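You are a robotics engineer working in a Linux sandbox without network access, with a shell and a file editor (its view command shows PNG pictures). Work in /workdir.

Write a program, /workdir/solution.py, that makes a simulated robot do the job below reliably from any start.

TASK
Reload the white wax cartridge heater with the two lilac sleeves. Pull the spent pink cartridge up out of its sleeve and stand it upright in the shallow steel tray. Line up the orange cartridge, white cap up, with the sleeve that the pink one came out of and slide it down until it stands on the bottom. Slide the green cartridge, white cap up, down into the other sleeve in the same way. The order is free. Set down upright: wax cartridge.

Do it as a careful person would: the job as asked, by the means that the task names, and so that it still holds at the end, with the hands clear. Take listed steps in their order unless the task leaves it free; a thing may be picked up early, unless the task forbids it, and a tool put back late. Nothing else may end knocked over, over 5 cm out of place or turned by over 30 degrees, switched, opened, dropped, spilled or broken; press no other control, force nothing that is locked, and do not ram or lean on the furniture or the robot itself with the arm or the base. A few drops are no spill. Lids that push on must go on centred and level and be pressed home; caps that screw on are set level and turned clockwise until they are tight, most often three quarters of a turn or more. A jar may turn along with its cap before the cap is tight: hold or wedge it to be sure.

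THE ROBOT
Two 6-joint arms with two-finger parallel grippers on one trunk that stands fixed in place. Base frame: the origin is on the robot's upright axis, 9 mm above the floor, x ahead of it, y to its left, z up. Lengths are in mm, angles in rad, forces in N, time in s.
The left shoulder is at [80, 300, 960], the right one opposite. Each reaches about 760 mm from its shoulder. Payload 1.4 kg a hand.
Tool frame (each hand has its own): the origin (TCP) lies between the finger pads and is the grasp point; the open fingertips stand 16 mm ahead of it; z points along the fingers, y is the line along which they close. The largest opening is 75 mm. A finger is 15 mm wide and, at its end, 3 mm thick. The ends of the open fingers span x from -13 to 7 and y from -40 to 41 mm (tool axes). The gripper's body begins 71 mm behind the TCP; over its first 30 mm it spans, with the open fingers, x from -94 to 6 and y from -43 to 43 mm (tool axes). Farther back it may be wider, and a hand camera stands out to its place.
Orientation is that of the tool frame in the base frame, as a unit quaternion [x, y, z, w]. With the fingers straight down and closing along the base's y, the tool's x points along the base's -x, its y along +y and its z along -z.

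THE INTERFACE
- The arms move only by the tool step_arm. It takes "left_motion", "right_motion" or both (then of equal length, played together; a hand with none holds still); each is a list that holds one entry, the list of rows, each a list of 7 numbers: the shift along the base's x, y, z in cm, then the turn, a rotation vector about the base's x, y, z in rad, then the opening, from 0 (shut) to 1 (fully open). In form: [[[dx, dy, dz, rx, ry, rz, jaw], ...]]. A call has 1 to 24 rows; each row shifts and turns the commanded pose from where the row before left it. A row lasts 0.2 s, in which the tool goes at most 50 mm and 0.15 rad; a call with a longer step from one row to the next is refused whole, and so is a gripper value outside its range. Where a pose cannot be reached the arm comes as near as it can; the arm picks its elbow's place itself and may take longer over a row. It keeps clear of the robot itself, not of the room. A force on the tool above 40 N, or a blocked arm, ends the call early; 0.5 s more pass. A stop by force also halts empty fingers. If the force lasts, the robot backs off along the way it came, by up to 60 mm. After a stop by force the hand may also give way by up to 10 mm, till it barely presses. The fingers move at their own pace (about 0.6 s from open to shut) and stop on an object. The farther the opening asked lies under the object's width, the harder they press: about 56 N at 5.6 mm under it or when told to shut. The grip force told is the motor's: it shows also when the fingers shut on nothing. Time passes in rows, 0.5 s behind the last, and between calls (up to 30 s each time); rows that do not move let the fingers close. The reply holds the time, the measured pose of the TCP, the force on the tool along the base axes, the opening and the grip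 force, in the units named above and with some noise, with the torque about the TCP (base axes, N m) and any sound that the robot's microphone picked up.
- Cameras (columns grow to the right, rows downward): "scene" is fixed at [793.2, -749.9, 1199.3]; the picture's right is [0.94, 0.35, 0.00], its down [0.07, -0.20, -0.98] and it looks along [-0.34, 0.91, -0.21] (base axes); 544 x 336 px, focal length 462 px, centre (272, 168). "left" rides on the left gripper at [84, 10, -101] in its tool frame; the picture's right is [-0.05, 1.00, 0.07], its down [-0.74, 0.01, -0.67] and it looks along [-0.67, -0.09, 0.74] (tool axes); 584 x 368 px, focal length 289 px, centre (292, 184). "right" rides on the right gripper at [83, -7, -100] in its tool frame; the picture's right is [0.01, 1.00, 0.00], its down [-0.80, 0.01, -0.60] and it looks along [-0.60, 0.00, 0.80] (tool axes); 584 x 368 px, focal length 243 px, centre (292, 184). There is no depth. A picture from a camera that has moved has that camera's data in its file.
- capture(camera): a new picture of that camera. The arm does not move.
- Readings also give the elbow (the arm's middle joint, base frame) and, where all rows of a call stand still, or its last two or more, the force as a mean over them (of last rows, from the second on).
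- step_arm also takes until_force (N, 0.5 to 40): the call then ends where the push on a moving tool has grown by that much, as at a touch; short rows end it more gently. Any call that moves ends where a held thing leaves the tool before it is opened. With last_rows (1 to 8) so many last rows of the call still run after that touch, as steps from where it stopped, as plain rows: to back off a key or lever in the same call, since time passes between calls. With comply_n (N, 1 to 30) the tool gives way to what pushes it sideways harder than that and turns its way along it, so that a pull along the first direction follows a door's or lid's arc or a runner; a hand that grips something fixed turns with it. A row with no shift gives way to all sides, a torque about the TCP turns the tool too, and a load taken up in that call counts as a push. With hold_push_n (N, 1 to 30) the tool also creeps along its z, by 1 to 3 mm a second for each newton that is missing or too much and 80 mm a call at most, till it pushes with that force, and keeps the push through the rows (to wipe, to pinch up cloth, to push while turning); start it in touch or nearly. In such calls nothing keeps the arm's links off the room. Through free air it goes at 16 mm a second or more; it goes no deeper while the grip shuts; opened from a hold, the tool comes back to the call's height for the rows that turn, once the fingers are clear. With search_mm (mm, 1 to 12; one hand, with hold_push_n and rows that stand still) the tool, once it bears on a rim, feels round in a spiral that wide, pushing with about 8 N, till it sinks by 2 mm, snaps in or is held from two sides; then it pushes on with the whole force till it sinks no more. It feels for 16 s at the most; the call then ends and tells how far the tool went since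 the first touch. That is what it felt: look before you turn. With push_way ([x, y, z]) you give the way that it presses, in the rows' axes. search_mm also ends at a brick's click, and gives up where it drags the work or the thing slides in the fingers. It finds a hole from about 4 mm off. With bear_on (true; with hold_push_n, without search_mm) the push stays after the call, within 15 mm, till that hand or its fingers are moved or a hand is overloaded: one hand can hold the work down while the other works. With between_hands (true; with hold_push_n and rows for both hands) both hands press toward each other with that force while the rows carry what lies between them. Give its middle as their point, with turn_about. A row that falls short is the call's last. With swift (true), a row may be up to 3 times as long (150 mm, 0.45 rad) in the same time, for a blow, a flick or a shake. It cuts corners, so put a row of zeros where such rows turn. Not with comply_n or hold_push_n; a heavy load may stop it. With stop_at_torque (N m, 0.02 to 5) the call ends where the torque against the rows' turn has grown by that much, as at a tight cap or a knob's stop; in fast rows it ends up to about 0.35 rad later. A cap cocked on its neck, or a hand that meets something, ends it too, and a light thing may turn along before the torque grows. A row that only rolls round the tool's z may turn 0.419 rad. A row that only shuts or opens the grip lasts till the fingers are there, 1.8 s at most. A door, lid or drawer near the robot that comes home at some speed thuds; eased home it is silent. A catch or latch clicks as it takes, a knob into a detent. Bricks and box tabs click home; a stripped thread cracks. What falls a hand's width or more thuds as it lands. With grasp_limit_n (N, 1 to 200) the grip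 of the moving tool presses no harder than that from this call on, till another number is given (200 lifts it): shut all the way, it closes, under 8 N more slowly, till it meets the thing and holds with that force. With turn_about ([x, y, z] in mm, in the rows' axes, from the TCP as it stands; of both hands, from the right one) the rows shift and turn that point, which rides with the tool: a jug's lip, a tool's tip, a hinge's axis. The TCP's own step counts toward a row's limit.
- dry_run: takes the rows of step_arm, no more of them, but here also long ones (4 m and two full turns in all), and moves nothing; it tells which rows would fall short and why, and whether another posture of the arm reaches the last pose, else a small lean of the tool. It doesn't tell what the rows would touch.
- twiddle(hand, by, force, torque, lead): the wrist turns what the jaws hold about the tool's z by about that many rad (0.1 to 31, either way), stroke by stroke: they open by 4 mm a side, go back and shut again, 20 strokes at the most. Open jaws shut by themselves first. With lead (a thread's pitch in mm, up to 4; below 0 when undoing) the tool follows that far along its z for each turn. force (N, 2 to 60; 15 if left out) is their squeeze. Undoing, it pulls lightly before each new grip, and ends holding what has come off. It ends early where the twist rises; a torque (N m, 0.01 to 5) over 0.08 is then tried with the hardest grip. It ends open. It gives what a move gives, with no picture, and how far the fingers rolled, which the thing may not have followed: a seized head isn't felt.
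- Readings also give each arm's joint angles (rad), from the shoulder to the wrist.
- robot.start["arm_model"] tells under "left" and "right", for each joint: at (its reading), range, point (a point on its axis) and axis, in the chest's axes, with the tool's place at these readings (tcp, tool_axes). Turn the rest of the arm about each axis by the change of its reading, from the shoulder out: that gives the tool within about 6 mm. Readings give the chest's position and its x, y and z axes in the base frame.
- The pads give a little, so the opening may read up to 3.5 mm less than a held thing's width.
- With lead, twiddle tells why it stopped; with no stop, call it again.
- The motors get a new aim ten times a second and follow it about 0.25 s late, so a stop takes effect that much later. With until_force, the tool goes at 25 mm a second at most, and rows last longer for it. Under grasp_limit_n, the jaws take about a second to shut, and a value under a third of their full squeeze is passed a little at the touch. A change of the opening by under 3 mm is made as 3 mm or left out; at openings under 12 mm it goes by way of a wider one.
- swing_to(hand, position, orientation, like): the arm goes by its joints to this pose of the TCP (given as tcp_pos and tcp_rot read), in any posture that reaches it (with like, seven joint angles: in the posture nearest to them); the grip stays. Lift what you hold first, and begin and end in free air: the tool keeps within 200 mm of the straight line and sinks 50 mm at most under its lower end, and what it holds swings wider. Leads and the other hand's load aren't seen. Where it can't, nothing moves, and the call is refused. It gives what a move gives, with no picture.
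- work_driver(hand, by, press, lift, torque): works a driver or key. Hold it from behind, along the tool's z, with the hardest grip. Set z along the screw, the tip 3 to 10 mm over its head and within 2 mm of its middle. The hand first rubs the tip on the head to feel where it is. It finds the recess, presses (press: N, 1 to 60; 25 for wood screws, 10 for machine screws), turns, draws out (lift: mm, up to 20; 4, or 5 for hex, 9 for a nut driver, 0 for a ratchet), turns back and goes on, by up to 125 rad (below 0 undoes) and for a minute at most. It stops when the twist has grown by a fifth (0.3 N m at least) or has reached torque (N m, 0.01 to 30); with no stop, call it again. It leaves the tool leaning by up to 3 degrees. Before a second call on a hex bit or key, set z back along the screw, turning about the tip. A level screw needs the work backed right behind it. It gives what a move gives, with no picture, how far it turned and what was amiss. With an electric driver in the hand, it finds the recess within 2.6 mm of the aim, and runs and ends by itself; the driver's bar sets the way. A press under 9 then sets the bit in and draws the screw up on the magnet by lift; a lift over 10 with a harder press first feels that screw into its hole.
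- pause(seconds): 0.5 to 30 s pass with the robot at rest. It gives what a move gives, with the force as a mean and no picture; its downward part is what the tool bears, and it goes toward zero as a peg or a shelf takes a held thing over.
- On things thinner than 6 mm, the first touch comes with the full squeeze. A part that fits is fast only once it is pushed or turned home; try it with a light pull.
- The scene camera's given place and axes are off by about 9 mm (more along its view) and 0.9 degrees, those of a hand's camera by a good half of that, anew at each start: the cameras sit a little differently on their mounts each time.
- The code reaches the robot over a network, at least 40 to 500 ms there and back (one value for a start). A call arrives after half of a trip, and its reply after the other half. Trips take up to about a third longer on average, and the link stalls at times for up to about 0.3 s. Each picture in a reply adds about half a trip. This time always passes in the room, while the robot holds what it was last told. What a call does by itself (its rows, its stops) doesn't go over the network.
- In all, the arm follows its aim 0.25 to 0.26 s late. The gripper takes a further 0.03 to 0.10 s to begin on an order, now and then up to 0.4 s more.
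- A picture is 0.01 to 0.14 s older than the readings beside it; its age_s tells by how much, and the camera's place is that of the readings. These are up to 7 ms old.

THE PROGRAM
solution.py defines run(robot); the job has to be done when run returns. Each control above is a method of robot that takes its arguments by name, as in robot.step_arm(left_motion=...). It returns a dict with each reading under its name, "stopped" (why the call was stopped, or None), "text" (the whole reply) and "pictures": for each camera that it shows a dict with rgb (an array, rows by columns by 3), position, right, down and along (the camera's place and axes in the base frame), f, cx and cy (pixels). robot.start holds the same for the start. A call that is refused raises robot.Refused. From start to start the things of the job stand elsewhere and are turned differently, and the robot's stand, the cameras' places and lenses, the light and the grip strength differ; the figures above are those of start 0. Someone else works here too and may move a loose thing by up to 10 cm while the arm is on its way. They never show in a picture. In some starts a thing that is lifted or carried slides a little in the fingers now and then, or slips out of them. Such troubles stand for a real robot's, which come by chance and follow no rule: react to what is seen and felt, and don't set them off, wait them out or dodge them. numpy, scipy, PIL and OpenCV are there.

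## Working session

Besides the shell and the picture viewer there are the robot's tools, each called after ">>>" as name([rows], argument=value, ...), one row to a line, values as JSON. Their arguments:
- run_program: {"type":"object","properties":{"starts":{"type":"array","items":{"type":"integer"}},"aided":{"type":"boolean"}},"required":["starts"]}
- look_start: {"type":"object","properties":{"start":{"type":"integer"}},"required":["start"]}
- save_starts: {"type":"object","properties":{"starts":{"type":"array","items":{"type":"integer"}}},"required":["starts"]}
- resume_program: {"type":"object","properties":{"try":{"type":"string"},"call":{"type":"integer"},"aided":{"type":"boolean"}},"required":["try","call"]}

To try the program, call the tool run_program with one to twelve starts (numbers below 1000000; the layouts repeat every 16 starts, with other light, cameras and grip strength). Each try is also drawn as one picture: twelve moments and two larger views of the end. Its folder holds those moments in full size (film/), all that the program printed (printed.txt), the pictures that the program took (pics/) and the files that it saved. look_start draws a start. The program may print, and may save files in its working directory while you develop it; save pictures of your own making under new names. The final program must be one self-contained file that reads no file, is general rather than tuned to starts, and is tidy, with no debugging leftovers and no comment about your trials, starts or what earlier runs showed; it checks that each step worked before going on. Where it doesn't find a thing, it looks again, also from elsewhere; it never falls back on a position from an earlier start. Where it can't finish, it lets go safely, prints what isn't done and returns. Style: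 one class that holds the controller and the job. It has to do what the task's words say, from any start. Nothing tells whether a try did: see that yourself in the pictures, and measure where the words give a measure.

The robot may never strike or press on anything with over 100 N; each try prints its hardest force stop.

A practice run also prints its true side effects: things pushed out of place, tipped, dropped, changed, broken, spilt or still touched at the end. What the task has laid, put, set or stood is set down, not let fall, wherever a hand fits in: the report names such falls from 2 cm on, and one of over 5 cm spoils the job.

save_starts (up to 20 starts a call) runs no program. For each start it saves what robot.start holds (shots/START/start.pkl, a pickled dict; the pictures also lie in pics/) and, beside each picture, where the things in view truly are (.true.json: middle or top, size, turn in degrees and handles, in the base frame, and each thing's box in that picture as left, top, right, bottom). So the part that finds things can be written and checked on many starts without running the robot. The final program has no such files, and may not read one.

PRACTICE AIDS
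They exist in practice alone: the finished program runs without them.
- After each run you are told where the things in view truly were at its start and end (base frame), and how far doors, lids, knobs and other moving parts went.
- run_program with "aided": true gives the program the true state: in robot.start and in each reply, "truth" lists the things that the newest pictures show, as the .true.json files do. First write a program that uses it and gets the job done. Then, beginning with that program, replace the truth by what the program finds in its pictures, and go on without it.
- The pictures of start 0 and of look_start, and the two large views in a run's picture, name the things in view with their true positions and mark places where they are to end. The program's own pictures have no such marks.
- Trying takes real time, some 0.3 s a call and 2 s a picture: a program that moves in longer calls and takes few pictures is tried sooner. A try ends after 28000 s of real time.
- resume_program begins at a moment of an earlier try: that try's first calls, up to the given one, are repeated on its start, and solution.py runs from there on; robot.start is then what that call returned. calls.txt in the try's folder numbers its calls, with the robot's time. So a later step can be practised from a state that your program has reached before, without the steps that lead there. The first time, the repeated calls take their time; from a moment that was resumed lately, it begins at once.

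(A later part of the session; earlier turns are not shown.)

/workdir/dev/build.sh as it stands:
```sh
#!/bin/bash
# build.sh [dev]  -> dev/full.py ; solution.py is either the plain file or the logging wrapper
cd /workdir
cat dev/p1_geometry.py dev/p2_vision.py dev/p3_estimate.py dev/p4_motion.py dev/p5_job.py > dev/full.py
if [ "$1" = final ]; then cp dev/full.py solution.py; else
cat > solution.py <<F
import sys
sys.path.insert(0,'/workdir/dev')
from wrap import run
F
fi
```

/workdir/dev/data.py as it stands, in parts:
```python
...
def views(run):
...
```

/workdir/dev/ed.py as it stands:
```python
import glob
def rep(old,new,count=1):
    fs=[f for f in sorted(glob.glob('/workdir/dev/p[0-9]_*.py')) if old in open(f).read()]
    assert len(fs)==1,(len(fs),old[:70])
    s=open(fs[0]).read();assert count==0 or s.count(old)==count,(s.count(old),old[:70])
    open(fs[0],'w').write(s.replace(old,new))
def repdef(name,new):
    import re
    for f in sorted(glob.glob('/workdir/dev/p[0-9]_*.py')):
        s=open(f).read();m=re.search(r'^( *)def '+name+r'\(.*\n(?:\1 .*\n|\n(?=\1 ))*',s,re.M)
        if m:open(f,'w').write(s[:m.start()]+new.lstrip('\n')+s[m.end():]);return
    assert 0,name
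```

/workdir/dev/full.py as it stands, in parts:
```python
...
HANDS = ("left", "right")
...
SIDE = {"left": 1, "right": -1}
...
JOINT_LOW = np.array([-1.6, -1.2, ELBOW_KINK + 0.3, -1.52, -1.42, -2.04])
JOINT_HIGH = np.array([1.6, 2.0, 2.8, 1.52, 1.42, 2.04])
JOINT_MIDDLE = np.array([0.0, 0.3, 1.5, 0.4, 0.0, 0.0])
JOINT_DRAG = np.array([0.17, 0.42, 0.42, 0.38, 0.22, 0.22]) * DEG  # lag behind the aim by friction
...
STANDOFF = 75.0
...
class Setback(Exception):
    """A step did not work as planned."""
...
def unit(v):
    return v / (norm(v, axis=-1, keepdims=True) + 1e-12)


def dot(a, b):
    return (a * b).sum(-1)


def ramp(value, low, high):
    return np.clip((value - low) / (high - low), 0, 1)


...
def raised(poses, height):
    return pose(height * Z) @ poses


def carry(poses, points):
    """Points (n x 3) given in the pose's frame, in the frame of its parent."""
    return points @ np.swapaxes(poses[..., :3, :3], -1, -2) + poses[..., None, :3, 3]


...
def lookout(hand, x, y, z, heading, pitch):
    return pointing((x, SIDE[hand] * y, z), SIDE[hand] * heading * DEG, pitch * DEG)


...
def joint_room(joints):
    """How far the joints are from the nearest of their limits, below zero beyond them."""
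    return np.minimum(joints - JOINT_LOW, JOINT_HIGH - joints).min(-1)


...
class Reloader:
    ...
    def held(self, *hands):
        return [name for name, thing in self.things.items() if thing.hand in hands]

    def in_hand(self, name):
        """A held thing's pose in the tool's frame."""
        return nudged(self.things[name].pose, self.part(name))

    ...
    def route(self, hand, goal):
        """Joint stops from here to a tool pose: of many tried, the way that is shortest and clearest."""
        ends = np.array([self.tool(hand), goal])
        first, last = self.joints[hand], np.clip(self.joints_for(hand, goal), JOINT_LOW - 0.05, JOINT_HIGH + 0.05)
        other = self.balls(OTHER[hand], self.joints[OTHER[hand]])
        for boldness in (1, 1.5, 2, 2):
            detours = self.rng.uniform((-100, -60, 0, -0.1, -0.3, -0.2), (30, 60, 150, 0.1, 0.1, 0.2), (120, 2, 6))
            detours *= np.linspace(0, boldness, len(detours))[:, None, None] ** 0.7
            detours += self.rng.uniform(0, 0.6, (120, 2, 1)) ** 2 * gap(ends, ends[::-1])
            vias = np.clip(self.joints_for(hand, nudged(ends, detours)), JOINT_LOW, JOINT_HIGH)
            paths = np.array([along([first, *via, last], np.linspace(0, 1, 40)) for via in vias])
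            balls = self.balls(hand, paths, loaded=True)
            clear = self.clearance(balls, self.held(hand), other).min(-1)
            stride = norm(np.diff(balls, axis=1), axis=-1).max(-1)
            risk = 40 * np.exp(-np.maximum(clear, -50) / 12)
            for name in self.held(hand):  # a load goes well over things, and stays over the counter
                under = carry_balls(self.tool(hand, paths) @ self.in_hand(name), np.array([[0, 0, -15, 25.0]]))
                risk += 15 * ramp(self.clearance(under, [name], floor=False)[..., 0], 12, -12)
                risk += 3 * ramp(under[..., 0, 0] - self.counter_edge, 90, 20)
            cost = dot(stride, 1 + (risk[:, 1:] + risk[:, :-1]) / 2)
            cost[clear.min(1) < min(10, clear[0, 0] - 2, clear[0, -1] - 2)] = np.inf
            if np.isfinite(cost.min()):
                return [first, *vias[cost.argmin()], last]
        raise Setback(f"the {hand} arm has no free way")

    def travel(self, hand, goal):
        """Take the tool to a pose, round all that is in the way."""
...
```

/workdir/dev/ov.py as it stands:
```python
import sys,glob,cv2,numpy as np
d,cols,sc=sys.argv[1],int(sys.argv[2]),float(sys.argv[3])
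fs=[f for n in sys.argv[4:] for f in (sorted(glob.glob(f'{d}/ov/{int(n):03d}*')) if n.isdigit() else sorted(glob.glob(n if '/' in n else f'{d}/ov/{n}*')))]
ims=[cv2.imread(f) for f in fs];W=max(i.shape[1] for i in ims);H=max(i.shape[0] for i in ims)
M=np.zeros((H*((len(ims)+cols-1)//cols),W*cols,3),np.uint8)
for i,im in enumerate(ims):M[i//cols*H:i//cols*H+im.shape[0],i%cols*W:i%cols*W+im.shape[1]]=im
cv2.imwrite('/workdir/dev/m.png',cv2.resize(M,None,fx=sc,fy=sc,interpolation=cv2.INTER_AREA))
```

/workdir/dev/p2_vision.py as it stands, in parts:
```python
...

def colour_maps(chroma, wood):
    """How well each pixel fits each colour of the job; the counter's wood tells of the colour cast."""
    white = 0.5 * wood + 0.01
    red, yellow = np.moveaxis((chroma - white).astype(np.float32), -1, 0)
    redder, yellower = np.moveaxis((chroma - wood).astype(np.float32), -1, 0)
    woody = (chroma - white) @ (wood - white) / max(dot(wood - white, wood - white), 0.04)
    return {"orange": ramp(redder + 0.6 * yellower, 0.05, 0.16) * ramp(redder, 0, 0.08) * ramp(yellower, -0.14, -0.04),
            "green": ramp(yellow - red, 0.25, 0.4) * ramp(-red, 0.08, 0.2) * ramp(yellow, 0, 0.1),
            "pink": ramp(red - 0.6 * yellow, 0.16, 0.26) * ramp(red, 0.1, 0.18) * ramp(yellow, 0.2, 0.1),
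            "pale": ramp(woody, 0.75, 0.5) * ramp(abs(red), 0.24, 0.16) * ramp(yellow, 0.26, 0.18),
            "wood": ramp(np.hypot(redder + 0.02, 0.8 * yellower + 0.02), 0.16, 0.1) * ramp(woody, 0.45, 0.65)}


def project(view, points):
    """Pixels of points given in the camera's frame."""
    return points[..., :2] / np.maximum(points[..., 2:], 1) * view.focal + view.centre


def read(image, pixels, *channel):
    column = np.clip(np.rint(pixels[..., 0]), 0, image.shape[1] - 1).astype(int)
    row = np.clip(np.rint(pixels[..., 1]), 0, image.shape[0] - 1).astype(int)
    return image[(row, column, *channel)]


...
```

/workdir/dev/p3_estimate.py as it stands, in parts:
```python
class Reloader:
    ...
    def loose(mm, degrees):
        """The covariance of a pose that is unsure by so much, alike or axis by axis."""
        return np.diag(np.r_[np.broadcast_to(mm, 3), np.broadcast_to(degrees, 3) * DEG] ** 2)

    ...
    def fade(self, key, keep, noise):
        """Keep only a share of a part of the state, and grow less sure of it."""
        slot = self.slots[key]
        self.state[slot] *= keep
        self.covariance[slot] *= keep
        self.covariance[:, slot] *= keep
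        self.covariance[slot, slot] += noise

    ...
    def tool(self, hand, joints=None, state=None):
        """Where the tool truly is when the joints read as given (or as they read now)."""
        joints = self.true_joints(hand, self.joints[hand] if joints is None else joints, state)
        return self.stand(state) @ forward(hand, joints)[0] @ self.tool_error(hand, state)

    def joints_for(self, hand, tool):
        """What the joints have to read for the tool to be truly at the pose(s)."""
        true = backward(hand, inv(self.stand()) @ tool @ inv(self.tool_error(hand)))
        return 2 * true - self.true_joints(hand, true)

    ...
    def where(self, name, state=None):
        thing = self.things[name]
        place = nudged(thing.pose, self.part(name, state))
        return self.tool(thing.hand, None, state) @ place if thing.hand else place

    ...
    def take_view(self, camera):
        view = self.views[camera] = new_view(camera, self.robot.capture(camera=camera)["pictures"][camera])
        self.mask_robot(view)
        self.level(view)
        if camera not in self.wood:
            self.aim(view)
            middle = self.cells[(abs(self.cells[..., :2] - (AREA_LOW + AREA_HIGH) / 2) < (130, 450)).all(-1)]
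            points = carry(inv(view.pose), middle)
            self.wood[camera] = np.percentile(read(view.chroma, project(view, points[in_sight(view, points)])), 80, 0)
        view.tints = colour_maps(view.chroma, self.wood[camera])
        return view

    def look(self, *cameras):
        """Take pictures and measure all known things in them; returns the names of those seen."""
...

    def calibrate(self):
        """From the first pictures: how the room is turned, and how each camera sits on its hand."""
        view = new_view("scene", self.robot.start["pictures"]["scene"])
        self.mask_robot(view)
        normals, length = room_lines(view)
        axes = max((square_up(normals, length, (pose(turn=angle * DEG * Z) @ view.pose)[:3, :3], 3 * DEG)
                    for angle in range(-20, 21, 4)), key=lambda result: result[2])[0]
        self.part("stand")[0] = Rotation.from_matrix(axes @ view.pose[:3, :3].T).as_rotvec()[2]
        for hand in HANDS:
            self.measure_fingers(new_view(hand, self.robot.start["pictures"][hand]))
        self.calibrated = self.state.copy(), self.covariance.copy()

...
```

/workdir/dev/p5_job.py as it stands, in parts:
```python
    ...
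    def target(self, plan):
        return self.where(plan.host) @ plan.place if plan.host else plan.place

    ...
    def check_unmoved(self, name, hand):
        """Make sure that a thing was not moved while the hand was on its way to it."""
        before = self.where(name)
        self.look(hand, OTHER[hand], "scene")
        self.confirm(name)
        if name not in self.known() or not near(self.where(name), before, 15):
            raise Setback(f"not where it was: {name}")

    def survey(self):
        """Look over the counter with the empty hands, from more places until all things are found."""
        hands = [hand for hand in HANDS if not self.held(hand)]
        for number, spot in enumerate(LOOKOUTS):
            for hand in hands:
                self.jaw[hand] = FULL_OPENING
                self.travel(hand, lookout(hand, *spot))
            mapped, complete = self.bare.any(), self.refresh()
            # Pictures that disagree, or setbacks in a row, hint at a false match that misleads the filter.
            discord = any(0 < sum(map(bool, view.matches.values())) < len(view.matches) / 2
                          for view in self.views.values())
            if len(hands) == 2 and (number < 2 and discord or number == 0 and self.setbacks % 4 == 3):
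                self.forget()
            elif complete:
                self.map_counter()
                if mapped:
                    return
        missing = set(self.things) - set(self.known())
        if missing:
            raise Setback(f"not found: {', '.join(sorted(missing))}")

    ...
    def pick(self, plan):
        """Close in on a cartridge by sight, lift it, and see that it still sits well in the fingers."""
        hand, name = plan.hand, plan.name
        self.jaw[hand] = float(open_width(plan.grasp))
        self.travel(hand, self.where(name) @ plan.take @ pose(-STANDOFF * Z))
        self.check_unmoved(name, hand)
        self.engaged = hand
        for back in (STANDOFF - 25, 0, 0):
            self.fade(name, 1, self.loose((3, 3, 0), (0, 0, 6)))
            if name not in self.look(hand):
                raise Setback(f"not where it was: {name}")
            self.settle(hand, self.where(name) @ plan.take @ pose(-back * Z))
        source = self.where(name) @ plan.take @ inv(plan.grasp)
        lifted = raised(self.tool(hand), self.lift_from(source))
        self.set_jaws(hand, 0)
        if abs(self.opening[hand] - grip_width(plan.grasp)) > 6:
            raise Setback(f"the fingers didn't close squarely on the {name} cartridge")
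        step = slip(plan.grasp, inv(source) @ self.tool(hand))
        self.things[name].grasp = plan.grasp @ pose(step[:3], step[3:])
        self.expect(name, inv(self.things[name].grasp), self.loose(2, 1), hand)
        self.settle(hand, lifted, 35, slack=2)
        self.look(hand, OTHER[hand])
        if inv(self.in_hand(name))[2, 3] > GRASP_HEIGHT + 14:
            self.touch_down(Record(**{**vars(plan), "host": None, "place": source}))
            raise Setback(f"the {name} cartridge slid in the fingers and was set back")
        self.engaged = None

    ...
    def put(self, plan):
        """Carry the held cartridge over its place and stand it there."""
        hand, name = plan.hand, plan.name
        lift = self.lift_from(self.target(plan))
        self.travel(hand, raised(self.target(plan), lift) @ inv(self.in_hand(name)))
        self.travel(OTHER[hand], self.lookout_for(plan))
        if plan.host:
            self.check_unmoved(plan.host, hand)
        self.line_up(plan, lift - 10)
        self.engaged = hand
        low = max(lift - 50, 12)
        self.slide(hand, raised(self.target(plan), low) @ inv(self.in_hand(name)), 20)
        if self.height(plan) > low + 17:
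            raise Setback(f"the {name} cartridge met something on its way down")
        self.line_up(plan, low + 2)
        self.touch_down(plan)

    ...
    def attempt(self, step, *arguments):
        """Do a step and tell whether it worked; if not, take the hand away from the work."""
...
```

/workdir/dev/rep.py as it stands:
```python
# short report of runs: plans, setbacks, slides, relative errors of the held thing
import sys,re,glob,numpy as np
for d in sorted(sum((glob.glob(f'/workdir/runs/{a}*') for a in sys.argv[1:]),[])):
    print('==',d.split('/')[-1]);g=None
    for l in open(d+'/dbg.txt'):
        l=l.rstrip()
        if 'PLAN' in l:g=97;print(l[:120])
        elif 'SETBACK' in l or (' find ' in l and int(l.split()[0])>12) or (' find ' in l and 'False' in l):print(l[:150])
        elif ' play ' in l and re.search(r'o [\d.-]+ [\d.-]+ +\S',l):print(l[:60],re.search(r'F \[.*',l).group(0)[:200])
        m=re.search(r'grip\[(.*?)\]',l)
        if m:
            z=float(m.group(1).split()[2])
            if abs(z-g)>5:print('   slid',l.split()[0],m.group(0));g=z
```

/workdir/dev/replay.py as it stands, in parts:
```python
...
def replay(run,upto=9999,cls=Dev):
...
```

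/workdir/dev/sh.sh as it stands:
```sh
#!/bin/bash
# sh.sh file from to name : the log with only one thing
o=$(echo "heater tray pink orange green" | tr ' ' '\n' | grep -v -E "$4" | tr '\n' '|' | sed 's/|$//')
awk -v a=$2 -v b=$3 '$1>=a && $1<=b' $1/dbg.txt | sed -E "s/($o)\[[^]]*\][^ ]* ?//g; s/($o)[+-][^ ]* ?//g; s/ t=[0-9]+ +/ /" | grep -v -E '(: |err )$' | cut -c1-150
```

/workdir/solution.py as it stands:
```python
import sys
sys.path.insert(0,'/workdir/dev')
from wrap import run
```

>>> run_program(starts=[208,300,301,302], aided=true)

```text
start 208: the program ran to its end; ended at 394 s after 279 calls; force stops 0; side effects: none; picture: runs/013_start208/film.png
truly, at the start (base frame, mm): rose wax cartridge middle [592.0, -62.0, 975.0], turned -94.0 degrees; kidney tray top [622.0, 76.0, 854.0], turned 3.0 degrees; honey wax cartridge middle [683.0, 238.0, 917.0], turned -44.0 degrees; left cartridge sleeve top [592.0, -62.0, 909.0], turned -94.0 degrees; aloe wax cartridge middle [647.0, -268.0, 917.0], turned -122.0 degrees; right cartridge sleeve top [588.0, -134.0, 909.0], turned -94.0 degrees; wax cartridge heater middle [574.0, -97.0, 917.0], turned -94.0 degrees; wax cartridge heater switch middle [513.0, -43.0, 876.0], turned to -0.0 degrees (shut 0.0, open 50.0); kidney tray middle [622.0, 76.0, 861.0], turned 3.0 degrees; water jug middle [570.0, -599.0, 913.0], turned 86.0 degrees; wax cartridge heater cord middle [738.0, -168.0, 861.0]; top tool drawer middle [667.0, 77.0, 696.0], slid to 0.0 (shut 0.0, open 336.0); open clay mask pot middle [797.0, -342.0, 871.0], turned -94.0 degrees; wax bead cup middle [790.0, -452.0, 893.0], turned -4.0 degrees; teal mask bowl middle [822.0, -217.0, 883.0], turned -13.0 degrees; ultrasonic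 skin scrubber middle [820.0, 178.0, 928.0], turned -94.0 degrees
truly, at the end (base frame, mm): rose wax cartridge middle [628.0, 79.0, 921.0], turned -77.0 degrees; kidney tray top [622.0, 76.0, 854.0], turned 3.0 degrees; honey wax cartridge middle [592.0, -61.0, 975.0], turned -95.0 degrees; left cartridge sleeve top [592.0, -62.0, 909.0], turned -94.0 degrees; aloe wax cartridge middle [589.0, -134.0, 975.0], turned -95.0 degrees; right cartridge sleeve top [588.0, -134.0, 909.0], turned -94.0 degrees; wax cartridge heater switch middle [513.0, -44.0, 876.0], turned to -0.0 degrees (shut 0.0, open 50.0); wax cartridge heater middle [574.0, -97.0, 917.0], turned -94.0 degrees; kidney tray middle [622.0, 76.0, 861.0], turned 3.0 degrees
truly, parts that move: wax cartridge heater switch turns from 0 (shut) to 50 (open) degrees: -0 at the start, -0 to -0 on the way, -0 at the end; top tool drawer slides from 0 (shut) to 336 (open) mm: 0 at the start, 0 to 0 on the way, 0 at the end; ultrasonic skin scrubber power button slides from 0 (shut) to 4 (open) mm: -0 at the start, -0 to -0 on the way, -0 at the end; vortex mixer switch turns from 0 (shut) to 50 (open) degrees: -0 at the start, -0 to -0 on the way, -0 at the end; wax tin heater dial turns from 0 (shut) to 180 (open) degrees: 0 at the start, 0 to 0 on the way, 0 at the end
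Setback: not where it was: pink.
Setback: not where it was: tray.
Setback: not where it was: green.
Setback: not where it was: heater.
Setback: not where it was: orange.
Setback: the left arm was stopped: stopped in row 18 (left hand): the arm was blocked (arm near the other arm); the commanded pose is now the measured one.
The heater is reloaded and the spent cartridge stands in the tray.

start 300: the program ran to its end; ended at 327 s after 227 calls; force stops 0; side effects: none; picture: runs/013_start300/film.png
truly, at the start (base frame, mm): rose wax cartridge middle [620.0, 28.0, 994.0], turned -85.0 degrees; kidney tray top [629.0, 182.0, 872.0], turned -4.0 degrees; honey wax cartridge middle [707.0, 285.0, 936.0], turned -131.0 degrees; left cartridge sleeve top [620.0, 28.0, 927.0], turned -85.0 degrees; aloe wax cartridge middle [558.0, -295.0, 936.0], turned 94.0 degrees; right cartridge sleeve top [627.0, -44.0, 927.0], turned -85.0 degrees; kidney tray middle [629.0, 182.0, 879.0], turned -4.0 degrees; wax cartridge heater switch middle [540.0, 34.0, 895.0], turned to -0.0 degrees (shut 0.0, open 50.0); top tool drawer middle [673.0, 177.0, 714.0], slid to 0.0 (shut 0.0, open 336.0); wax cartridge heater middle [608.0, -9.0, 935.0], turned -85.0 degrees; ultrasonic skin scrubber middle [807.0, 301.0, 947.0], turned -85.0 degrees; silicone practice pad middle [792.0, 480.0, 876.0], turned -85.0 degrees
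truly, at the end (base frame, mm): rose wax cartridge middle [633.0, 180.0, 940.0], turned -126.0 degrees; kidney tray top [629.0, 182.0, 872.0], turned -4.0 degrees; honey wax cartridge middle [623.0, 26.0, 994.0], turned -84.0 degrees; left cartridge sleeve top [620.0, 28.0, 927.0], turned -85.0 degrees; aloe wax cartridge middle [630.0, -42.0, 994.0], turned 95.0 degrees; right cartridge sleeve top [627.0, -44.0, 927.0], turned -85.0 degrees; wax cartridge heater switch middle [540.0, 34.0, 895.0], turned to -0.0 degrees (shut 0.0, open 50.0); wax cartridge heater middle [608.0, -9.0, 935.0], turned -85.0 degrees; kidney tray middle [629.0, 182.0, 879.0], turned -4.0 degrees
truly, parts that move: wax cartridge heater switch turns from 0 (shut) to 50 (open) degrees: -0 at the start, -0 to -0 on the way, -0 at the end; top tool drawer slides from 0 (shut) to 336 (open) mm: 0 at the start, 0 to 0 on the way, 0 at the end; ultrasonic skin scrubber power button slides from 0 (shut) to 4 (open) mm: -0 at the start, -0 to -0 on the way, -0 at the end; wax tin heater dial turns from 0 (shut) to 180 (open) degrees: 0 at the start, 0 to 0 on the way, 0 at the end
Setback: not where it was: tray.
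Setback: not where it was: green.
Setback: not where it was: heater.
Setback: not where it was: orange.
The heater is reloaded and the spent cartridge stands in the tray.

start 301: the program ran to its end; ended at 504 s after 304 calls; force stops 0; side effects: none; picture: runs/013_start301/film.png
truly, at the start (base frame, mm): rose wax cartridge middle [554.0, -100.0, 977.0], turned -92.0 degrees; kidney tray top [591.0, 56.0, 855.0], turned -17.0 degrees; honey wax cartridge middle [631.0, 226.0, 919.0], turned 147.0 degrees; left cartridge sleeve top [554.0, -100.0, 910.0], turned -92.0 degrees; aloe wax cartridge middle [465.0, -389.0, 919.0], turned -122.0 degrees; right cartridge sleeve top [552.0, -172.0, 910.0], turned -92.0 degrees; wax cartridge heater switch middle [474.0, -83.0, 878.0], turned to -0.0 degrees (shut 0.0, open 50.0); wax cartridge heater middle [537.0, -135.0, 918.0], turned -92.0 degrees; kidney tray middle [591.0, 56.0, 862.0], turned -17.0 degrees; top tool drawer middle [624.0, 42.0, 697.0], slid to 0.0 (shut 0.0, open 336.0); ultrasonic skin scrubber middle [773.0, 148.0, 929.0], turned -92.0 degrees; water jug middle [549.0, -636.0, 915.0], turned 88.0 degrees; wax cartridge heater cord middle [707.0, -186.0, 875.0]; teal mask bowl middle [725.0, -242.0, 885.0], turned 33.0 degrees
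truly, at the end (base frame, mm): rose wax cartridge middle [595.0, 57.0, 923.0], turned -67.0 degrees; kidney tray top [591.0, 56.0, 855.0], turned -17.0 degrees; honey wax cartridge middle [557.0, -98.0, 977.0], turned 88.0 degrees; left cartridge sleeve top [554.0, -100.0, 910.0], turned -92.0 degrees; aloe wax cartridge middle [552.0, -170.0, 977.0], turned -91.0 degrees; right cartridge sleeve top [552.0, -172.0, 910.0], turned -92.0 degrees; wax cartridge heater switch middle [474.0, -83.0, 878.0], turned to -0.0 degrees (shut 0.0, open 50.0); wax cartridge heater middle [537.0, -135.0, 918.0], turned -92.0 degrees; kidney tray middle [591.0, 56.0, 862.0], turned -17.0 degrees; wax cartridge heater cord middle [707.0, -186.0, 875.0]
truly, parts that move: wax cartridge heater switch turns from 0 (shut) to 50 (open) degrees: -0 at the start, -0 to -0 on the way, -0 at the end; top tool drawer slides from 0 (shut) to 336 (open) mm: 0 at the start, 0 to 0 on the way, 0 at the end; ultrasonic skin scrubber power button slides from 0 (shut) to 4 (open) mm: -0 at the start, -0 to -0 on the way, -0 at the end; bench scale tare button slides from 0 (shut) to 2 (open) mm: -0 at the start, -0 to -0 on the way, -0 at the end; wax tin heater dial turns from 0 (shut) to 180 (open) degrees: 0 at the start, 0 to 0 on the way, 0 at the end
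Setback: not where it was: tray.
Setback: not where it was: green.
Setback: not where it was: heater.
Setback: not where it was: orange.
Setback: the orange cartridge slid in the fingers and was set back.
The heater is reloaded and the spent cartridge stands in the tray.

start 302: the program ran to its end; ended at 321 s after 239 calls; force stops 0; side effects: none; picture: runs/013_start302/film.png
truly, at the start (base frame, mm): rose wax cartridge middle [593.0, -75.0, 985.0], turned -92.0 degrees; kidney tray top [635.0, 56.0, 863.0], turned -15.0 degrees; honey wax cartridge middle [731.0, 214.0, 927.0], turned -105.0 degrees; aloe wax cartridge middle [591.0, -269.0, 927.0], turned 98.0 degrees; right cartridge sleeve top [590.0, -147.0, 918.0], turned -92.0 degrees; wax cartridge heater middle [576.0, -110.0, 926.0], turned -92.0 degrees; kidney tray middle [635.0, 56.0, 870.0], turned -15.0 degrees; wax cartridge heater cord middle [745.0, -168.0, 879.0]; teal mask bowl middle [784.0, -227.0, 893.0], turned -40.0 degrees; top tool drawer middle [665.0, 66.0, 705.0], slid to 0.0 (shut 0.0, open 336.0); silicone practice pad middle [825.0, 350.0, 867.0], turned -92.0 degrees; ultrasonic skin scrubber middle [815.0, 170.0, 937.0], turned -92.0 degrees
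truly, at the end (base frame, mm): rose wax cartridge middle [631.0, 59.0, 931.0], turned -76.0 degrees; kidney tray top [635.0, 56.0, 863.0], turned -15.0 degrees; honey wax cartridge middle [590.0, -74.0, 985.0], turned -92.0 degrees; left cartridge sleeve top [592.0, -75.0, 918.0], turned -92.0 degrees; aloe wax cartridge middle [591.0, -147.0, 985.0], turned 88.0 degrees; right cartridge sleeve top [590.0, -147.0, 918.0], turned -92.0 degrees; wax cartridge heater switch middle [513.0, -58.0, 885.0], turned to -0.0 degrees (shut 0.0, open 50.0); wax cartridge heater middle [576.0, -110.0, 926.0], turned -92.0 degrees; kidney tray middle [635.0, 56.0, 870.0], turned -15.0 degrees
truly, parts that move: top tool drawer slides from 0 (shut) to 336 (open) mm: 0 at the start, 0 to 0 on the way, 0 at the end; wax cartridge heater switch turns from 0 (shut) to 50 (open) degrees: -0 at the start, -0 to -0 on the way, -0 at the end; ultrasonic skin scrubber power button slides from 0 (shut) to 4 (open) mm: -0 at the start, -0 to -0 on the way, -0 at the end; bench scale tare button slides from 0 (shut) to 2 (open) mm: -0 at the start, -0 to -0 on the way, -0 at the end; vortex mixer switch turns from 0 (shut) to 50 (open) degrees: -0 at the start, -0 to -0 on the way, -0 at the end
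Setback: not where it was: tray.
Setback: not where it was: green.
Setback: not where it was: heater.
Setback: the orange cartridge met something on its way down.
The heater is reloaded and the spent cartridge stands in the tray.
```

```bash
cd /workdir/dev && python rep.py 013 | cut -c1-110
```

```text
== 013_start208
 12 t=27 PLAN pink right w 50.0 pitch 19 from [609 -18 155] -2 to tray [632 122 100] 17 cost 0.89 1.5s
 18 t=39 SETBACK in pick not where it was: pink
 25 t=50 find green () {} True [678.1 -219.9 0.0] 2.7s
 25 t=50 PLAN pink right w 50.0 pitch 19 from [609 -19 155] -2 to tray [631 121 100] 17 cost 0.90 1.9s
 42 t=76 PLAN mislead ['tray'] 26 217
 48 t=88 find tray () {} True [634.0 121.6 -0.0] 1.0s
 48 t=88 SETBACK in put not where it was: tray
 52 t=93 PLAN pink right w 50.0 pitch 20 from [613 103 145] 17 to tray [634 121 99] 17 cost 0.55 2.1s
 87 t=137 PLAN green right w 50.0 pitch 32 from [680 -221 97] -23 to heater [611 -92 155] -0 cost 1.21 1.8s
 88 t=143 PLAN mislead ['green'] 69 195
 92 t=146 find green () {} True [679.5 -222.0 0.0] 2.7s
 92 t=146 SETBACK in pick not where it was: green
 97 t=156 PLAN green right w 50.0 pitch 32 from [679 -221 97] -23 to heater [611 -92 155] -0 cost 1.20 1.7s
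116 t=180 PLAN mislead ['heater'] 39 111
121 t=190 find heater () {} True [610.0 -57.2 0.0] 2.0s
121 t=190 SETBACK in put not where it was: heater
125 t=197 PLAN green right w 50.0 pitch 32 from [597 -56 251] 0 to heater [611 -94 156] 0 cost 0.34 1.3s
163 t=238 PLAN orange left w 23.0 pitch 19 from [683 285 97] -40 to None [560 225 97] -45 cost 4.80 2.0s
164 t=244 PLAN mislead ['orange'] 56 166
168 t=248 find orange () {} True [682.5 286.7 0.0] 2.6s
168 t=248 SETBACK in pick not where it was: orange
173 t=258 PLAN orange left w 23.0 pitch 19 from [682 286 97] -38 to None [560 225 97] -45 cost 4.79 2.1s
   slid 194 grip[0.2 2.2 104.5]
219 t=320   play l 20 at [360.2 227.1 265.9] off [15.1 16.1  F [2 -2 2] o 74.9 0.0 stopped in row 18 (left han
219 t=320 SETBACK in survey the left arm was stopped: stopped in row 18 (left hand): the arm was blocked (arm 
224 t=326 PLAN orange right w 50.0 pitch 19 from [563 224 97] 45 to heater [610 -21 155] -0 cost 1.49 2.4s
   slid 243 grip[-0.2 -0.1 90.1]
== 013_start300
 12 t=28 PLAN pink left w 50.0 pitch 14 from [623 -25 155] 1 to tray [647 127 100] -0 cost 1.70 1.6s
 32 t=55 PLAN mislead ['tray'] 44 149
 37 t=66 find tray () {} True [647.1 126.0 -0.0] 1.0s
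 37 t=66 SETBACK in put not where it was: tray
 41 t=72 PLAN pink left w 50.0 pitch 15 from [603 149 141] -0 to tray [646 126 98] -41 cost 1.00 1.9s
 73 t=118 PLAN green right w 50.0 pitch 19 from [531 -342 97] -1 to heater [623 -99 155] 0 cost 0.83 1.5s
 74 t=123 PLAN mislead ['green'] 82 212
 78 t=126 find green () {} True [531.6 -341.8 0.0] 2.7s
 78 t=126 SETBACK in pick not where it was: green
 83 t=136 PLAN green right w 50.0 pitch 19 from [531 -342 97] -1 to heater [623 -98 155] 0 cost 0.84 1.5s
101 t=159 PLAN mislead ['heater'] 35 211
106 t=170 find heater () {} True [623.0 -62.4 -0.0] 2.3s
106 t=170 SETBACK in put not where it was: heater
110 t=178 PLAN green right w 50.0 pitch 19 from [595 -118 247] -1 to heater [622 -98 153] -0 cost 0.41 1.2s
152 t=224 PLAN orange left w 50.0 pitch 14 from [733 221 97] -46 to heater [624 -26 155] 0 cost 2.41 1.6s
153 t=230 PLAN mislead ['orange'] 56 123
157 t=235 find orange () {} True [733.6 222.3 0.0] 2.6s
157 t=235 SETBACK in pick not where it was: orange
162 t=246 PLAN orange left w 50.0 pitch 14 from [734 222 97] -47 to heater [624 -26 155] 0 cost 2.41 1.8s
== 013_start301
 12 t=29 PLAN pink right w 50.0 pitch 25 from [557 -86 155] -1 to tray [590 69 100] 25 cost 0.49 2.1s
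 31 t=60 PLAN mislead ['tray'] 43 136
 37 t=73 find tray () {} True [516.3 -614.5 -0.0] 0.9s
 37 t=73 SETBACK in put not where it was: tray
 41 t=80 find tray () {} True [588.7 71.6 -0.0] 0.9s
 41 t=80 PLAN pink right w 50.0 pitch 25 from [555 101 141] 24 to tray [590 72 101] 25 cost 0.21 2.3s
 78 t=137 PLAN green right w 50.0 pitch 40 from [475 -378 97] -26 to heater [556 -157 155] -0 cost 0.41 1.9s
 79 t=144 PLAN mislead ['green'] 58 172
 83 t=147 find green () {} True [475.1 -377.4 0.0] 2.7s
 83 t=147 SETBACK in pick not where it was: green
 88 t=158 PLAN green right w 50.0 pitch 40 from [475 -377 97] -28 to heater [556 -157 155] -0 cost 0.41 1.9s
107 t=187 PLAN mislead ['heater'] 31 250
112 t=198 find heater () {} True [555.1 -121.6 0.0] 1.7s
112 t=198 SETBACK in put not where it was: heater
116 t=205 PLAN green right w 50.0 pitch 40 from [544 -185 251] -1 to heater [555 -157 154] -1 cost 0.41 1.5s
157 t=262 PLAN orange left w 23.0 pitch 40 from [623 244 97] -32 to None [535 200 97] -45 cost 3.94 2.3s
158 t=270 PLAN mislead ['orange'] 22 190
162 t=274 find orange () {} True [623.4 243.4 -0.0] 2.6s
162 t=274 SETBACK in pick not where it was: orange
167 t=286 PLAN orange left w 23.0 pitch 40 from [623 243 97] -32 to None [535 200 97] -45 cost 3.94 2.2s
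   slid 187 grip[0.0 4.5 129.2]
197 t=332 SETBACK in pick the orange cartridge slid in the fingers and was set back
202 t=340 PLAN orange left w 23.0 pitch 32 from [627 245 96] -30 to None [535 200 97] -45 cost 4.56 2.5s
248 t=414 PLAN orange right w 50.0 pitch 19 from [541 200 97] 45 to heater [555 -86 155] -0 cost 1.59 2.6s
== 013_start302
 12 t=28 PLAN pink right w 50.0 pitch 25 from [592 -48 155] 0 to tray [619 87 100] 17 cost 0.88 1.8s
 32 t=54 PLAN mislead ['tray'] 35 174
 37 t=63 find tray () {} True [628.0 83.4 -0.0] 1.0s
 37 t=63 SETBACK in put not where it was: tray
 41 t=68 PLAN pink right w 50.0 pitch 25 from [587 85 140] 16 to tray [622 87 100] 16 cost 0.52 1.9s
 74 t=108 PLAN green right w 50.0 pitch 32 from [596 -244 97] 10 to heater [590 -121 155] -0 cost 0.43 1.7s
 75 t=114 PLAN mislead ['green'] 54 267
 79 t=117 find green () {} True [595.8 -244.2 0.0] 2.8s
 79 t=117 SETBACK in pick not where it was: green
 84 t=127 PLAN green right w 50.0 pitch 32 from [596 -244 97] 10 to heater [590 -121 155] -0 cost 0.43 1.7s
101 t=148 PLAN mislead ['heater'] 27 119
107 t=160 find heater () {} True [588.3 -81.8 -0.1] 2.4s
107 t=160 SETBACK in put not where it was: heater
111 t=167 PLAN green right w 50.0 pitch 32 from [575 -97 247] -0 to heater [589 -120 153] 0 cost 0.43 1.7s
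117 t=179 find heater () {} True [589.1 -84.9 -0.3] 1.7s
150 t=211 PLAN orange left w 50.0 pitch 10 from [715 246 97] -13 to heater [590 -48 155] 0 cost 3.71 1.5s
151 t=216 PLAN mislead ['orange'] 15 138
155 t=220 find orange () {} True [716.9 249.2 -0.0] 2.0s
187 t=260 SETBACK in put the orange cartridge met something on its way down
193 t=266 find green () {} True [590.0 -120.4 58.0] 2.4s
193 t=266 PLAN orange left w 50.0 pitch 12 from [592 -47 253] -1 to heater [592 -47 154] -0 cost 1.57 2.1s
```

```bash
cd /workdir/dev && ./sh.sh ../runs/013_start208 13 42 'pink' | grep -E 'look|SETB'; awk '$1>=190 && $1<=222' ../runs/013_start208/dbg.txt | grep -E 'route|play . [0-9]{2}|SURV' | cut -c1-190; grep -h route ../runs/01*/dbg.txt | sed -E 's/.*clear \[([^]]*)\].*/\1/' | awk '$2<3' | sort -n -k2 | head -20 | tr '\n' '|'; python ov.py ../runs/013_start208 2 0.7 15 18 31 35
```

```text
 17 look 15r: pink+m0.63c1.00n43s1
 17 look 16l: pink+m0.77c1.00n10s2
 17 look 17s: pink+m0.84c0.97n15s0
 18 look 18r: pink-m0.60c0.40n43s0
 18 SETBACK in pick not where it was: pink
 25 look 23l: pink+m0.87c1.00n16s0
 25 look 24r: pink+m0.76c0.92n10s0
 25 look 25s: pink+m0.85c0.97n15s1
 30 look 28r: pink+m0.62c0.87n43s0
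 30 look 29l: pink+m0.82c1.00n11s1
 30 look 30s: pink+m0.84c0.97n15s0
 31 look 31r: pink+m0.61c0.59n43s1
 33 look 33r: pink+m0.67c1.00n46s0
 36 look 36r: pink+m0.81c1.00n53s0
 42 look 41r: pink+m0.73c0.87n69s1
 42 look 42l: pink+m0.79c1.00n14s2
194 t=286  route left clear [29 29 39] via [646 273 176 565 225 190 562 223 147]
195 t=290   play l 13 at [557.7 225.2 154.1] off [-0.2 1.0 6.0] [-0.1 -0.6 -0.0] F [-3 -0 -1] o 22.9 34.2  
195 t=290  route right clear [243 76 76] via [340 -225 246 400 4 183 434 130 147]
196 t=294   play r 14 at [391.2 -130.8 225.3] off [-0.7 1.2 0.3] [-0.1 -0.0 -0.1] F [-2 -3 -3] o 74.6 0.0  
197 t=297   play r 14 at [434.8 128.6 148.9] off [0.5 -1.5 1.7] [0.3 -0.1 -0.1] F [-3 -4 -1] o 74.6 0.0  
218 t=316 SURVEY
218 t=316  route left clear [25 19 19] via [475 294 204 390 273 251 345 210 275]
219 t=320   play l 20 at [360.2 227.1 265.9] off [15.1 16.1 -8.7] [-2.7 -2.0 -5.0] F [2 -2 2] o 74.9 0.0 stopped in row 18 (left hand): the arm was blocked (arm near the other arm); the comm
219 t=320 SURVEY
219 t=320  route left clear [26 10 10] via [360 227 266 350 215 272 345 210 275]
220 t=321  route right clear [17 17 233] via [426 83 175 368 -129 268 345 -210 275]
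221 t=326   play r 18 at [343.8 -210.6 274.8] off [-1.0 -1.8 -0.5] [0.0 0.2 -0.2] F [1 2 4] o 74.6 0.1  
42 -17 -17|34 -16 -16|
```

View /workdir/dev/m.png

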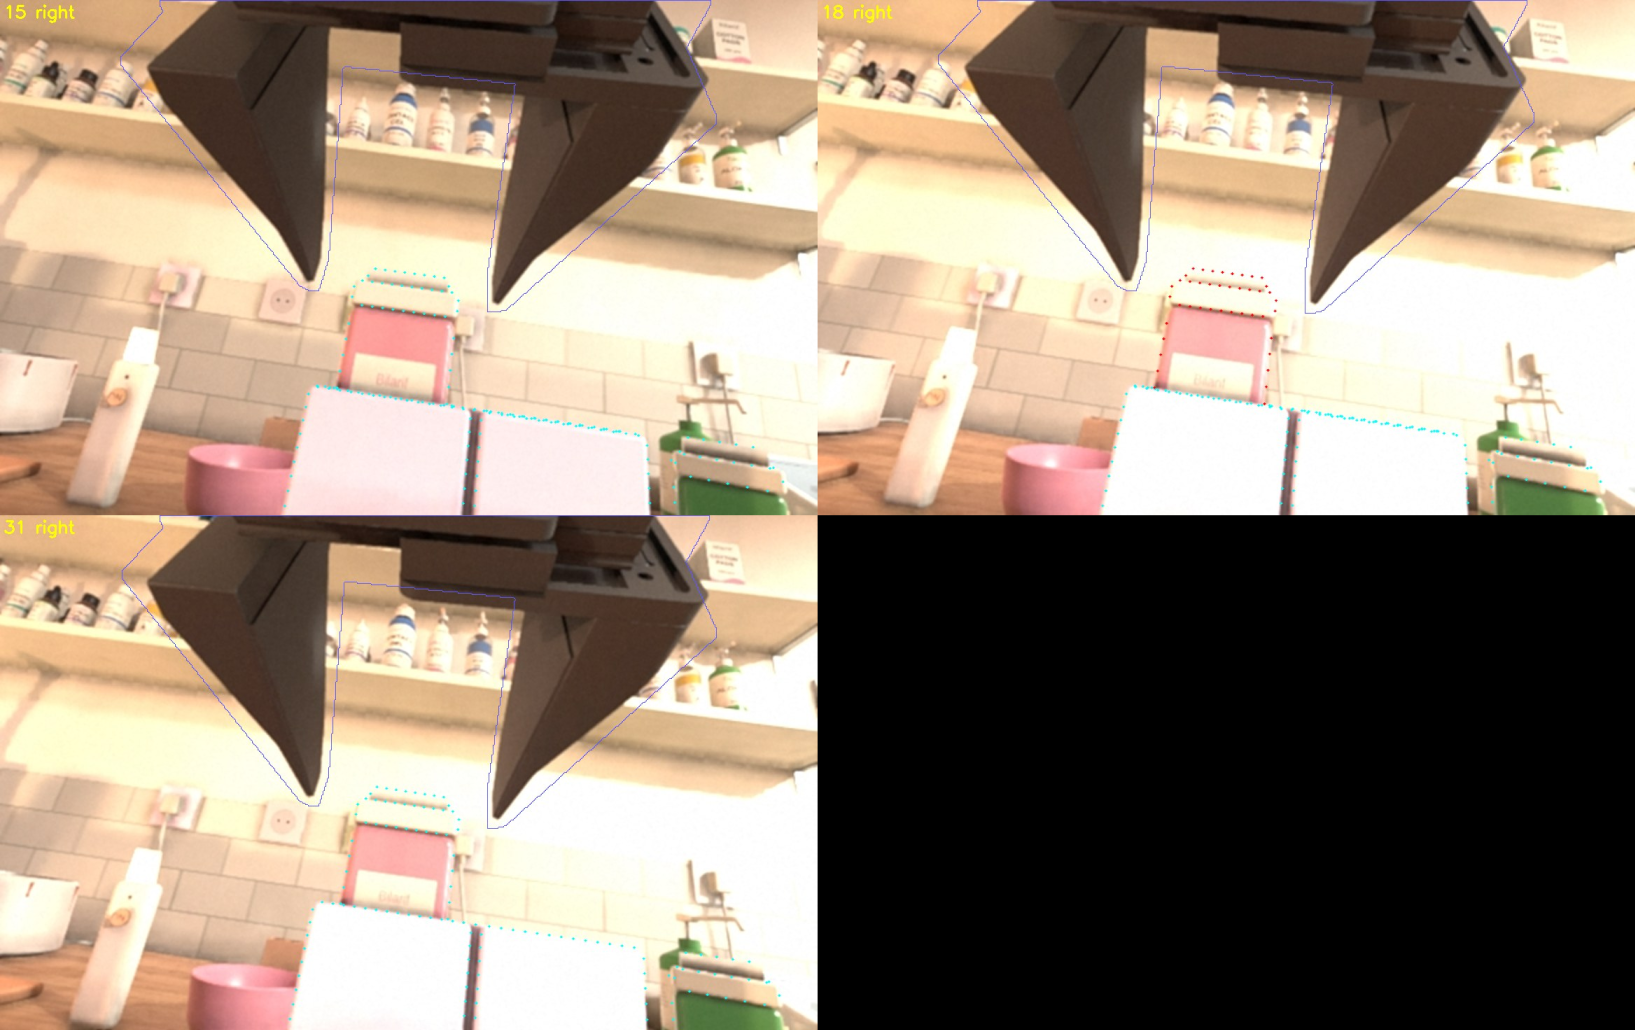

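```bash
cd /workdir/dev && grep -B3 -A2 -E 'clear \[(42 -17|34 -16)' ../runs/01*/dbg.txt | cut -c9-170; python - <<'E'
from ed import *
rep('''        self.check_unmoved(name, hand)
        self.engaged = hand
        for back in (STANDOFF - 25, 0, 0):
            self.fade(name, 1, self.loose((3, 3, 0), (0, 0, 6)))
            if name not in self.look(hand):
                raise Setback(f"not where it was: {name}")
''','''        self.engaged = hand
        for back in (STANDOFF - 25, 0, 0):
            self.fade(name, 1, self.loose((3, 3, 0), (0, 0, 6)))
            if back:
                self.check_unmoved(name, hand)
            elif not self.sees(hand, name):
                raise Setback(f"the {name} cartridge isn't in front of the fingers")
''')
rep('''            if name not in self.look(hand):
                raise Setback(f"the {name} cartridge isn't properly''','''            if not self.sees(hand, name):
                raise Setback(f"the {name} cartridge isn't properly''')
rep('''    def calibrate(self):''','''    def sees(self, hand, name):
        """Whether a hand's camera shows a thing, at the first look or at a second."""
        return any(name in self.look(hand) for _ in range(2))

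    def calibrate(self):''')
rep('''        hands = [hand for hand in HANDS if not self.held(hand)]
''','''        hands = [hand for hand in HANDS if not self.held(hand)]
        hands.sort(key=lambda hand: SIDE[hand] * self.tool(hand)[1, 3])  # one that reaches across leaves first
''')
rep('''def colour_maps(chroma, wood):
    """How well each pixel fits each colour of the job; the counter's wood tells of the colour cast."""
    white = 0.5 * wood + 0.01
''','''def colour_maps(view, wood):
    """How well each pixel fits each colour of the job; the counter's wood tells of the colour cast."""
    chroma, white = view.chroma, 0.5 * wood + 0.01
''')
rep('''    return {"orange": ramp(''','''    neutral = ramp(woody, 0.75, 0.5) * ramp(abs(red), 0.24, 0.16) * ramp(yellow, 0.26, 0.18)
    overexposed = ramp(view.rgb.min(-1).astype(np.float32), 205, 225)
    return {"orange": ramp(''')
rep('''"pale": ramp(woody, 0.75, 0.5) * ramp(abs(red), 0.24, 0.16) * ramp(yellow, 0.26, 0.18),''','''"pale": np.maximum(neutral, overexposed),''')
rep("colour_maps(view.chroma, self.wood[camera])","colour_maps(view, self.wood[camera])")
E
./build.sh; timeout 400 python - <<'E'
from replay import *
d=replay('/workdir/runs/013_start208',15)
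d.look('right','left','scene');d.look('right');v=d.views['right']
m=d.things['pink'].model;P=inv(v.pose)@d.where('pink');sp=carry(P,m.spots);ok=(dot(m.normals@P[:3,:3].T,unit(sp))<-.25)&(m.spots[:,2]>80)
px=project(v,sp[ok]);print(d.wood['right'])
for a,b,c,e in zip(m.spots[ok][:,2],read(v.rgb,px),read(v.tints['pink'],px),read(v.tints['pale'],px)):print(a,b,c.round(2),e.round(2))
E
grep look /tmp/r/013_start208/dbg.txt | tail -1
```

```text
010_start30/dbg.txt-136 t=174   look 136r: heater+m0.78c1.00n54s1 pink+m0.86c1.00n20s1 green+m0.83c1.00n17s2
010_start30/dbg.txt-136 t=174   err pink[-6 -1 3]y-0t1/0 orange[-1 1 3]y-0t4/0 green[-6 0 3]y-1t1/0 tray[-5 0 3]y-1t0/0 grip[0.4 0.2 96.5] mg1.8
010_start30/dbg.txt-136 t=174 PUT
010_start30/dbg.txt:136 t=174  route left clear [42 -17 -17] via [695 197 267 535 13 326 579 -40 147]
010_start30/dbg.txt-137 t=179   play l 19 at [618.2 66.0 306.3] off [2.0 -1.1 7.3] [1.4 -0.7 -0.6] F [-3 2 -6] o 49.6 34.1  
010_start30/dbg.txt-138 t=184   play l 19 at [570.9 -45.2 159.6] off [-8.2 -4.7 12.6] [-0.8 -1.0 -0.9] F [-1 0 1] o 49.6 34.3  

012_start210/dbg.txt-197 t=282   look 197r: heater+m0.78c1.00n56s2 pink+m0.83c0.97n22s1 green+m0.88c1.00n18s1
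012_start210/dbg.txt-197 t=282   err pink[-1 2 2]y0t0/0 orange[-2 3 2]y0t4/3 green[-0 1 2]y-1t1/0 tray[-4 2 2]y-0t0/0 grip[1.2 0.0 97.2] mg2.1
012_start210/dbg.txt-197 t=282 PUT
012_start210/dbg.txt:197 t=282  route left clear [34 -16 -16] via [578 257 281 530 -21 218 576 -8 148]
012_start210/dbg.txt-198 t=287   play l 19 at [588.8 164.5 275.7] off [-0.9 0.0 12.3] [1.4 -1.1 -0.3] F [-4 2 -4] o 49.6 36.9  
012_start210/dbg.txt-199 t=292   play l 19 at [570.2 -10.8 159.3] off [-5.4 -2.6 12.3] [-0.1 -0.9 -0.9] F [-4 2 -0] o 49.7 36.8  
[0.34744295 0.35370237]
97.0 [255 191 187] 0.0 1.0
104.0 [255 190 185] 0.0 1.0
97.0 [255 182 178] 0.26 1.0
104.0 [255 184 180] 0.27 1.0
97.0 [255 186 181] 0.1 1.0
104.0 [255 188 182] 0.02 1.0
116.0 [255 255 239] 0.0 1.0
120.0 [255 255 239] 0.0 1.0
116.0 [254 254 239] 0.0 1.0
120.0 [255 255 239] 0.0 1.0
116.0 [255 255 240] 0.0 1.0
120.0 [254 254 238] 0.0 1.0
 18 t=39   look 18r: heater+m0.66c1.00n71s2 green+m0.67c1.00n21s1 pink-m0.60c0.55n43s0
```

```bash
cd /workdir/dev && python - <<'E'
from ed import *
repdef('colour_maps','''
def colour_maps(view, wood):
    """How well each pixel fits each colour of the job; the counter's wood tells of the colour cast."""
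    chroma, white = view.chroma, 0.5 * wood + 0.01
    red, yellow = np.moveaxis((chroma - white).astype(np.float32), -1, 0)
    redder, yellower = np.moveaxis((chroma - wood).astype(np.float32), -1, 0)
    woody = (chroma - white) @ (wood - white) / max(dot(wood - white, wood - white), 0.04)
    lost = 0.12 * ramp(view.rgb[..., 0].astype(np.float32), 248, 254)  # red that overexposure cuts off
    return {"orange": (ramp(redder + 0.6 * yellower, 0.05, 0.16) * ramp(redder + 2 * lost, 0, 0.08)
                       * ramp(yellower, -0.14, -0.04)),
            "green": ramp(yellow - red, 0.25, 0.4) * ramp(-red, 0.08, 0.2) * ramp(yellow, 0, 0.1),
            "pink": ramp(red + lost - 0.6 * yellow, 0.16, 0.26) * ramp(red + lost, 0.1, 0.18) * ramp(yellow, 0.2, 0.1),
            "pale": ramp(woody, 0.75, 0.5) * ramp(abs(red + lost), 0.24, 0.16) * ramp(yellow, 0.26, 0.18),
            "wood": ramp(np.hypot(redder + 0.02, 0.8 * yellower + 0.02), 0.16, 0.1) * ramp(woody, 0.45, 0.65)}
''')
rep('''JOINT_MIDDLE =''','''JOINT_SPARE = np.array([0.05, 0.05, 0.3, 0.05, 0.05, 0.05])  # room beyond these limits that no plan counts on
JOINT_MIDDLE =''')
rep('''        first, last = self.joints[hand], np.clip(self.joints_for(hand, goal), JOINT_LOW - 0.05, JOINT_HIGH + 0.05)
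''','''        first = self.joints[hand]
        last = np.clip(self.joints_for(hand, goal), JOINT_LOW - JOINT_SPARE, JOINT_HIGH + JOINT_SPARE)
''')
rep("min(10, clear[0, 0] - 2, clear[0, -1] - 2)","min(12, clear[0, 0], max(clear[0, -1], 0)) - 2")
rep('''        self.travel(hand, raised(self.target(plan), lift) @ inv(self.in_hand(name)))
''','''        over = raised(self.target(plan), lift) @ inv(self.in_hand(name))
        if joint_room(self.joints_for(hand, over)) < -0.12:
            raise Setback(f"the {name} cartridge can't reach its place as it sits in the fingers")
        self.travel(hand, over)
''')
rep('''                self.travel(hand, lookout(hand, *spot))''','''                self.attempt(self.travel, hand, lookout(hand, *spot))''')
E
./build.sh; echo Toppler > fault.txt;  ./sh.sh ../runs/012_start210 186 212 'orange|heater' | grep -v -E 'look'; ls ../runs/012_start208/ov/map.png; python - <<'E'
from PIL import Image
import glob
fs=sorted(glob.glob('/workdir/runs/012*/ov/map.png'));ims=[Image.open(f) for f in fs];w,h=ims[0].size
M=Image.new('RGB',(3*(w+6),4*(h+6)),'white')
for i,im in enumerate(ims):M.paste(im,(i%3*(w+6),i//3*(h+6)))
M.save('/workdir/dev/m.png')
E
```

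```text
186 err orange[1 3 3]y-2t0/0 heater[-2 1 3]y0t0/0
187 play l 4 at [646.1 326.7 108.8] off [0.2 -1.6 0.3] [-0.4 0.0 -0.0] F [-6 -1 -0] o 65.0 0.1  
188 play l 2 at [646.3 328.9 108.2] off [0.2 0.5 -1.1] [0.5 0.1 0.0] F [-6 -0 0] o 65.0 0.1  
189 err orange[0 2 3]y-2t0/0 
190 play l 5 at [690.1 309.3 97.4] off [-0.4 0.3 1.7] [0.3 -0.2 -0.0] F [-8 0 -0] o 65.0 0.1  
191 err orange[-2 1 3]y-1t0/0 
192 play l 2 at [688.6 308.3 94.1] off [0.4 0.3 -2.6] [-0.3 0.2 -0.1] F [5 1 0] o 65.0 0.0  
193 play l 3 at [689.1 308.0 93.7] off [0.4 -0.3 -0.3] [0.1 -0.1 0.2] F [3 0 -0] o 49.7 37.4  
194 play l 8 at [685.9 308.6 112.8] off [-2.5 0.4 -22.0] [-0.4 2.7 0.2] F [1 -0 -4] o 49.7 37.2  
195 play l 5 at [689.6 308.0 133.9] off [1.0 -0.3 -2.0] [-0.2 0.6 -0.2] F [0 -1 -3] o 49.7 36.9  
197 err orange[-2 3 2]y0t4/3 grip[1.2 0.0 97.2] mg2.1
197 PUT
197 route left clear [34 -16 -16] via [578 257 281 530 -21 218 576 -8 148]
198 play l 19 at [588.8 164.5 275.7] off [-0.9 0.0 12.3] [1.4 -1.1 -0.3] F [-4 2 -4] o 49.6 36.9  
199 play l 19 at [570.2 -10.8 159.3] off [-5.4 -2.6 12.3] [-0.1 -0.9 -0.9] F [-4 2 -0] o 49.7 36.8  
199 route right clear [242 99 99] via [344 -329 281 405 -256 267 434 -225 256]
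200 play r 11 at [433.4 -224.2 256.6] off [0.1 0.2 -0.1] [0.1 0.1 0.3] F [1 -0 3] o 74.6 0.1  
200 LINE_UP 86.0
203 err orange[-3 2 2]y1t14/13 heater[-4 2 1]y0t0/3 grip[1.4 0.1 97.4] mg1.9
204 play l 14 at [580.1 -14.6 205.5] off [-7.2 -1.2 -33.1] [3.7 5.0 -1.1] F [-1 -2 -1] o 49.7 36.1  
205 play l 7 at [585.0 -14.4 214.7] off [-2.2 1.0 -24.9] [2.2 3.6 -0.5] F [-1 -1 -1] o 49.7 37.5  
206 play l 5 at [596.3 -13.6 262.5] off [9.0 1.7 22.8] [-3.0 -4.5 1.2] F [0 -1 -2] o 49.7 37.0  
209 err orange[-0 6 3]y-0t5/5 heater[-3 1 4]y1t0/0 grip[0.6 -0.2 96.5] mg2.1
210 play l 5 at [587.2 -13.1 244.9] off [-0.7 3.0 5.5] [-0.3 -0.6 0.4] F [-3 2 -2] o 49.7 36.5  
211 play l 2 at [588.3 -16.2 237.1] off [0.4 0.1 -2.3] [0.0 0.0 0.1] F [-0 -0 -1] o 49.7 37.0  
212 play l 2 at [587.5 -16.3 231.9] off [-0.5 0.1 -7.6] [0.5 1.1 -0.3] F [0 -0 -1] o 49.7 37.0  
../runs/012_start208/ov/map.png
```

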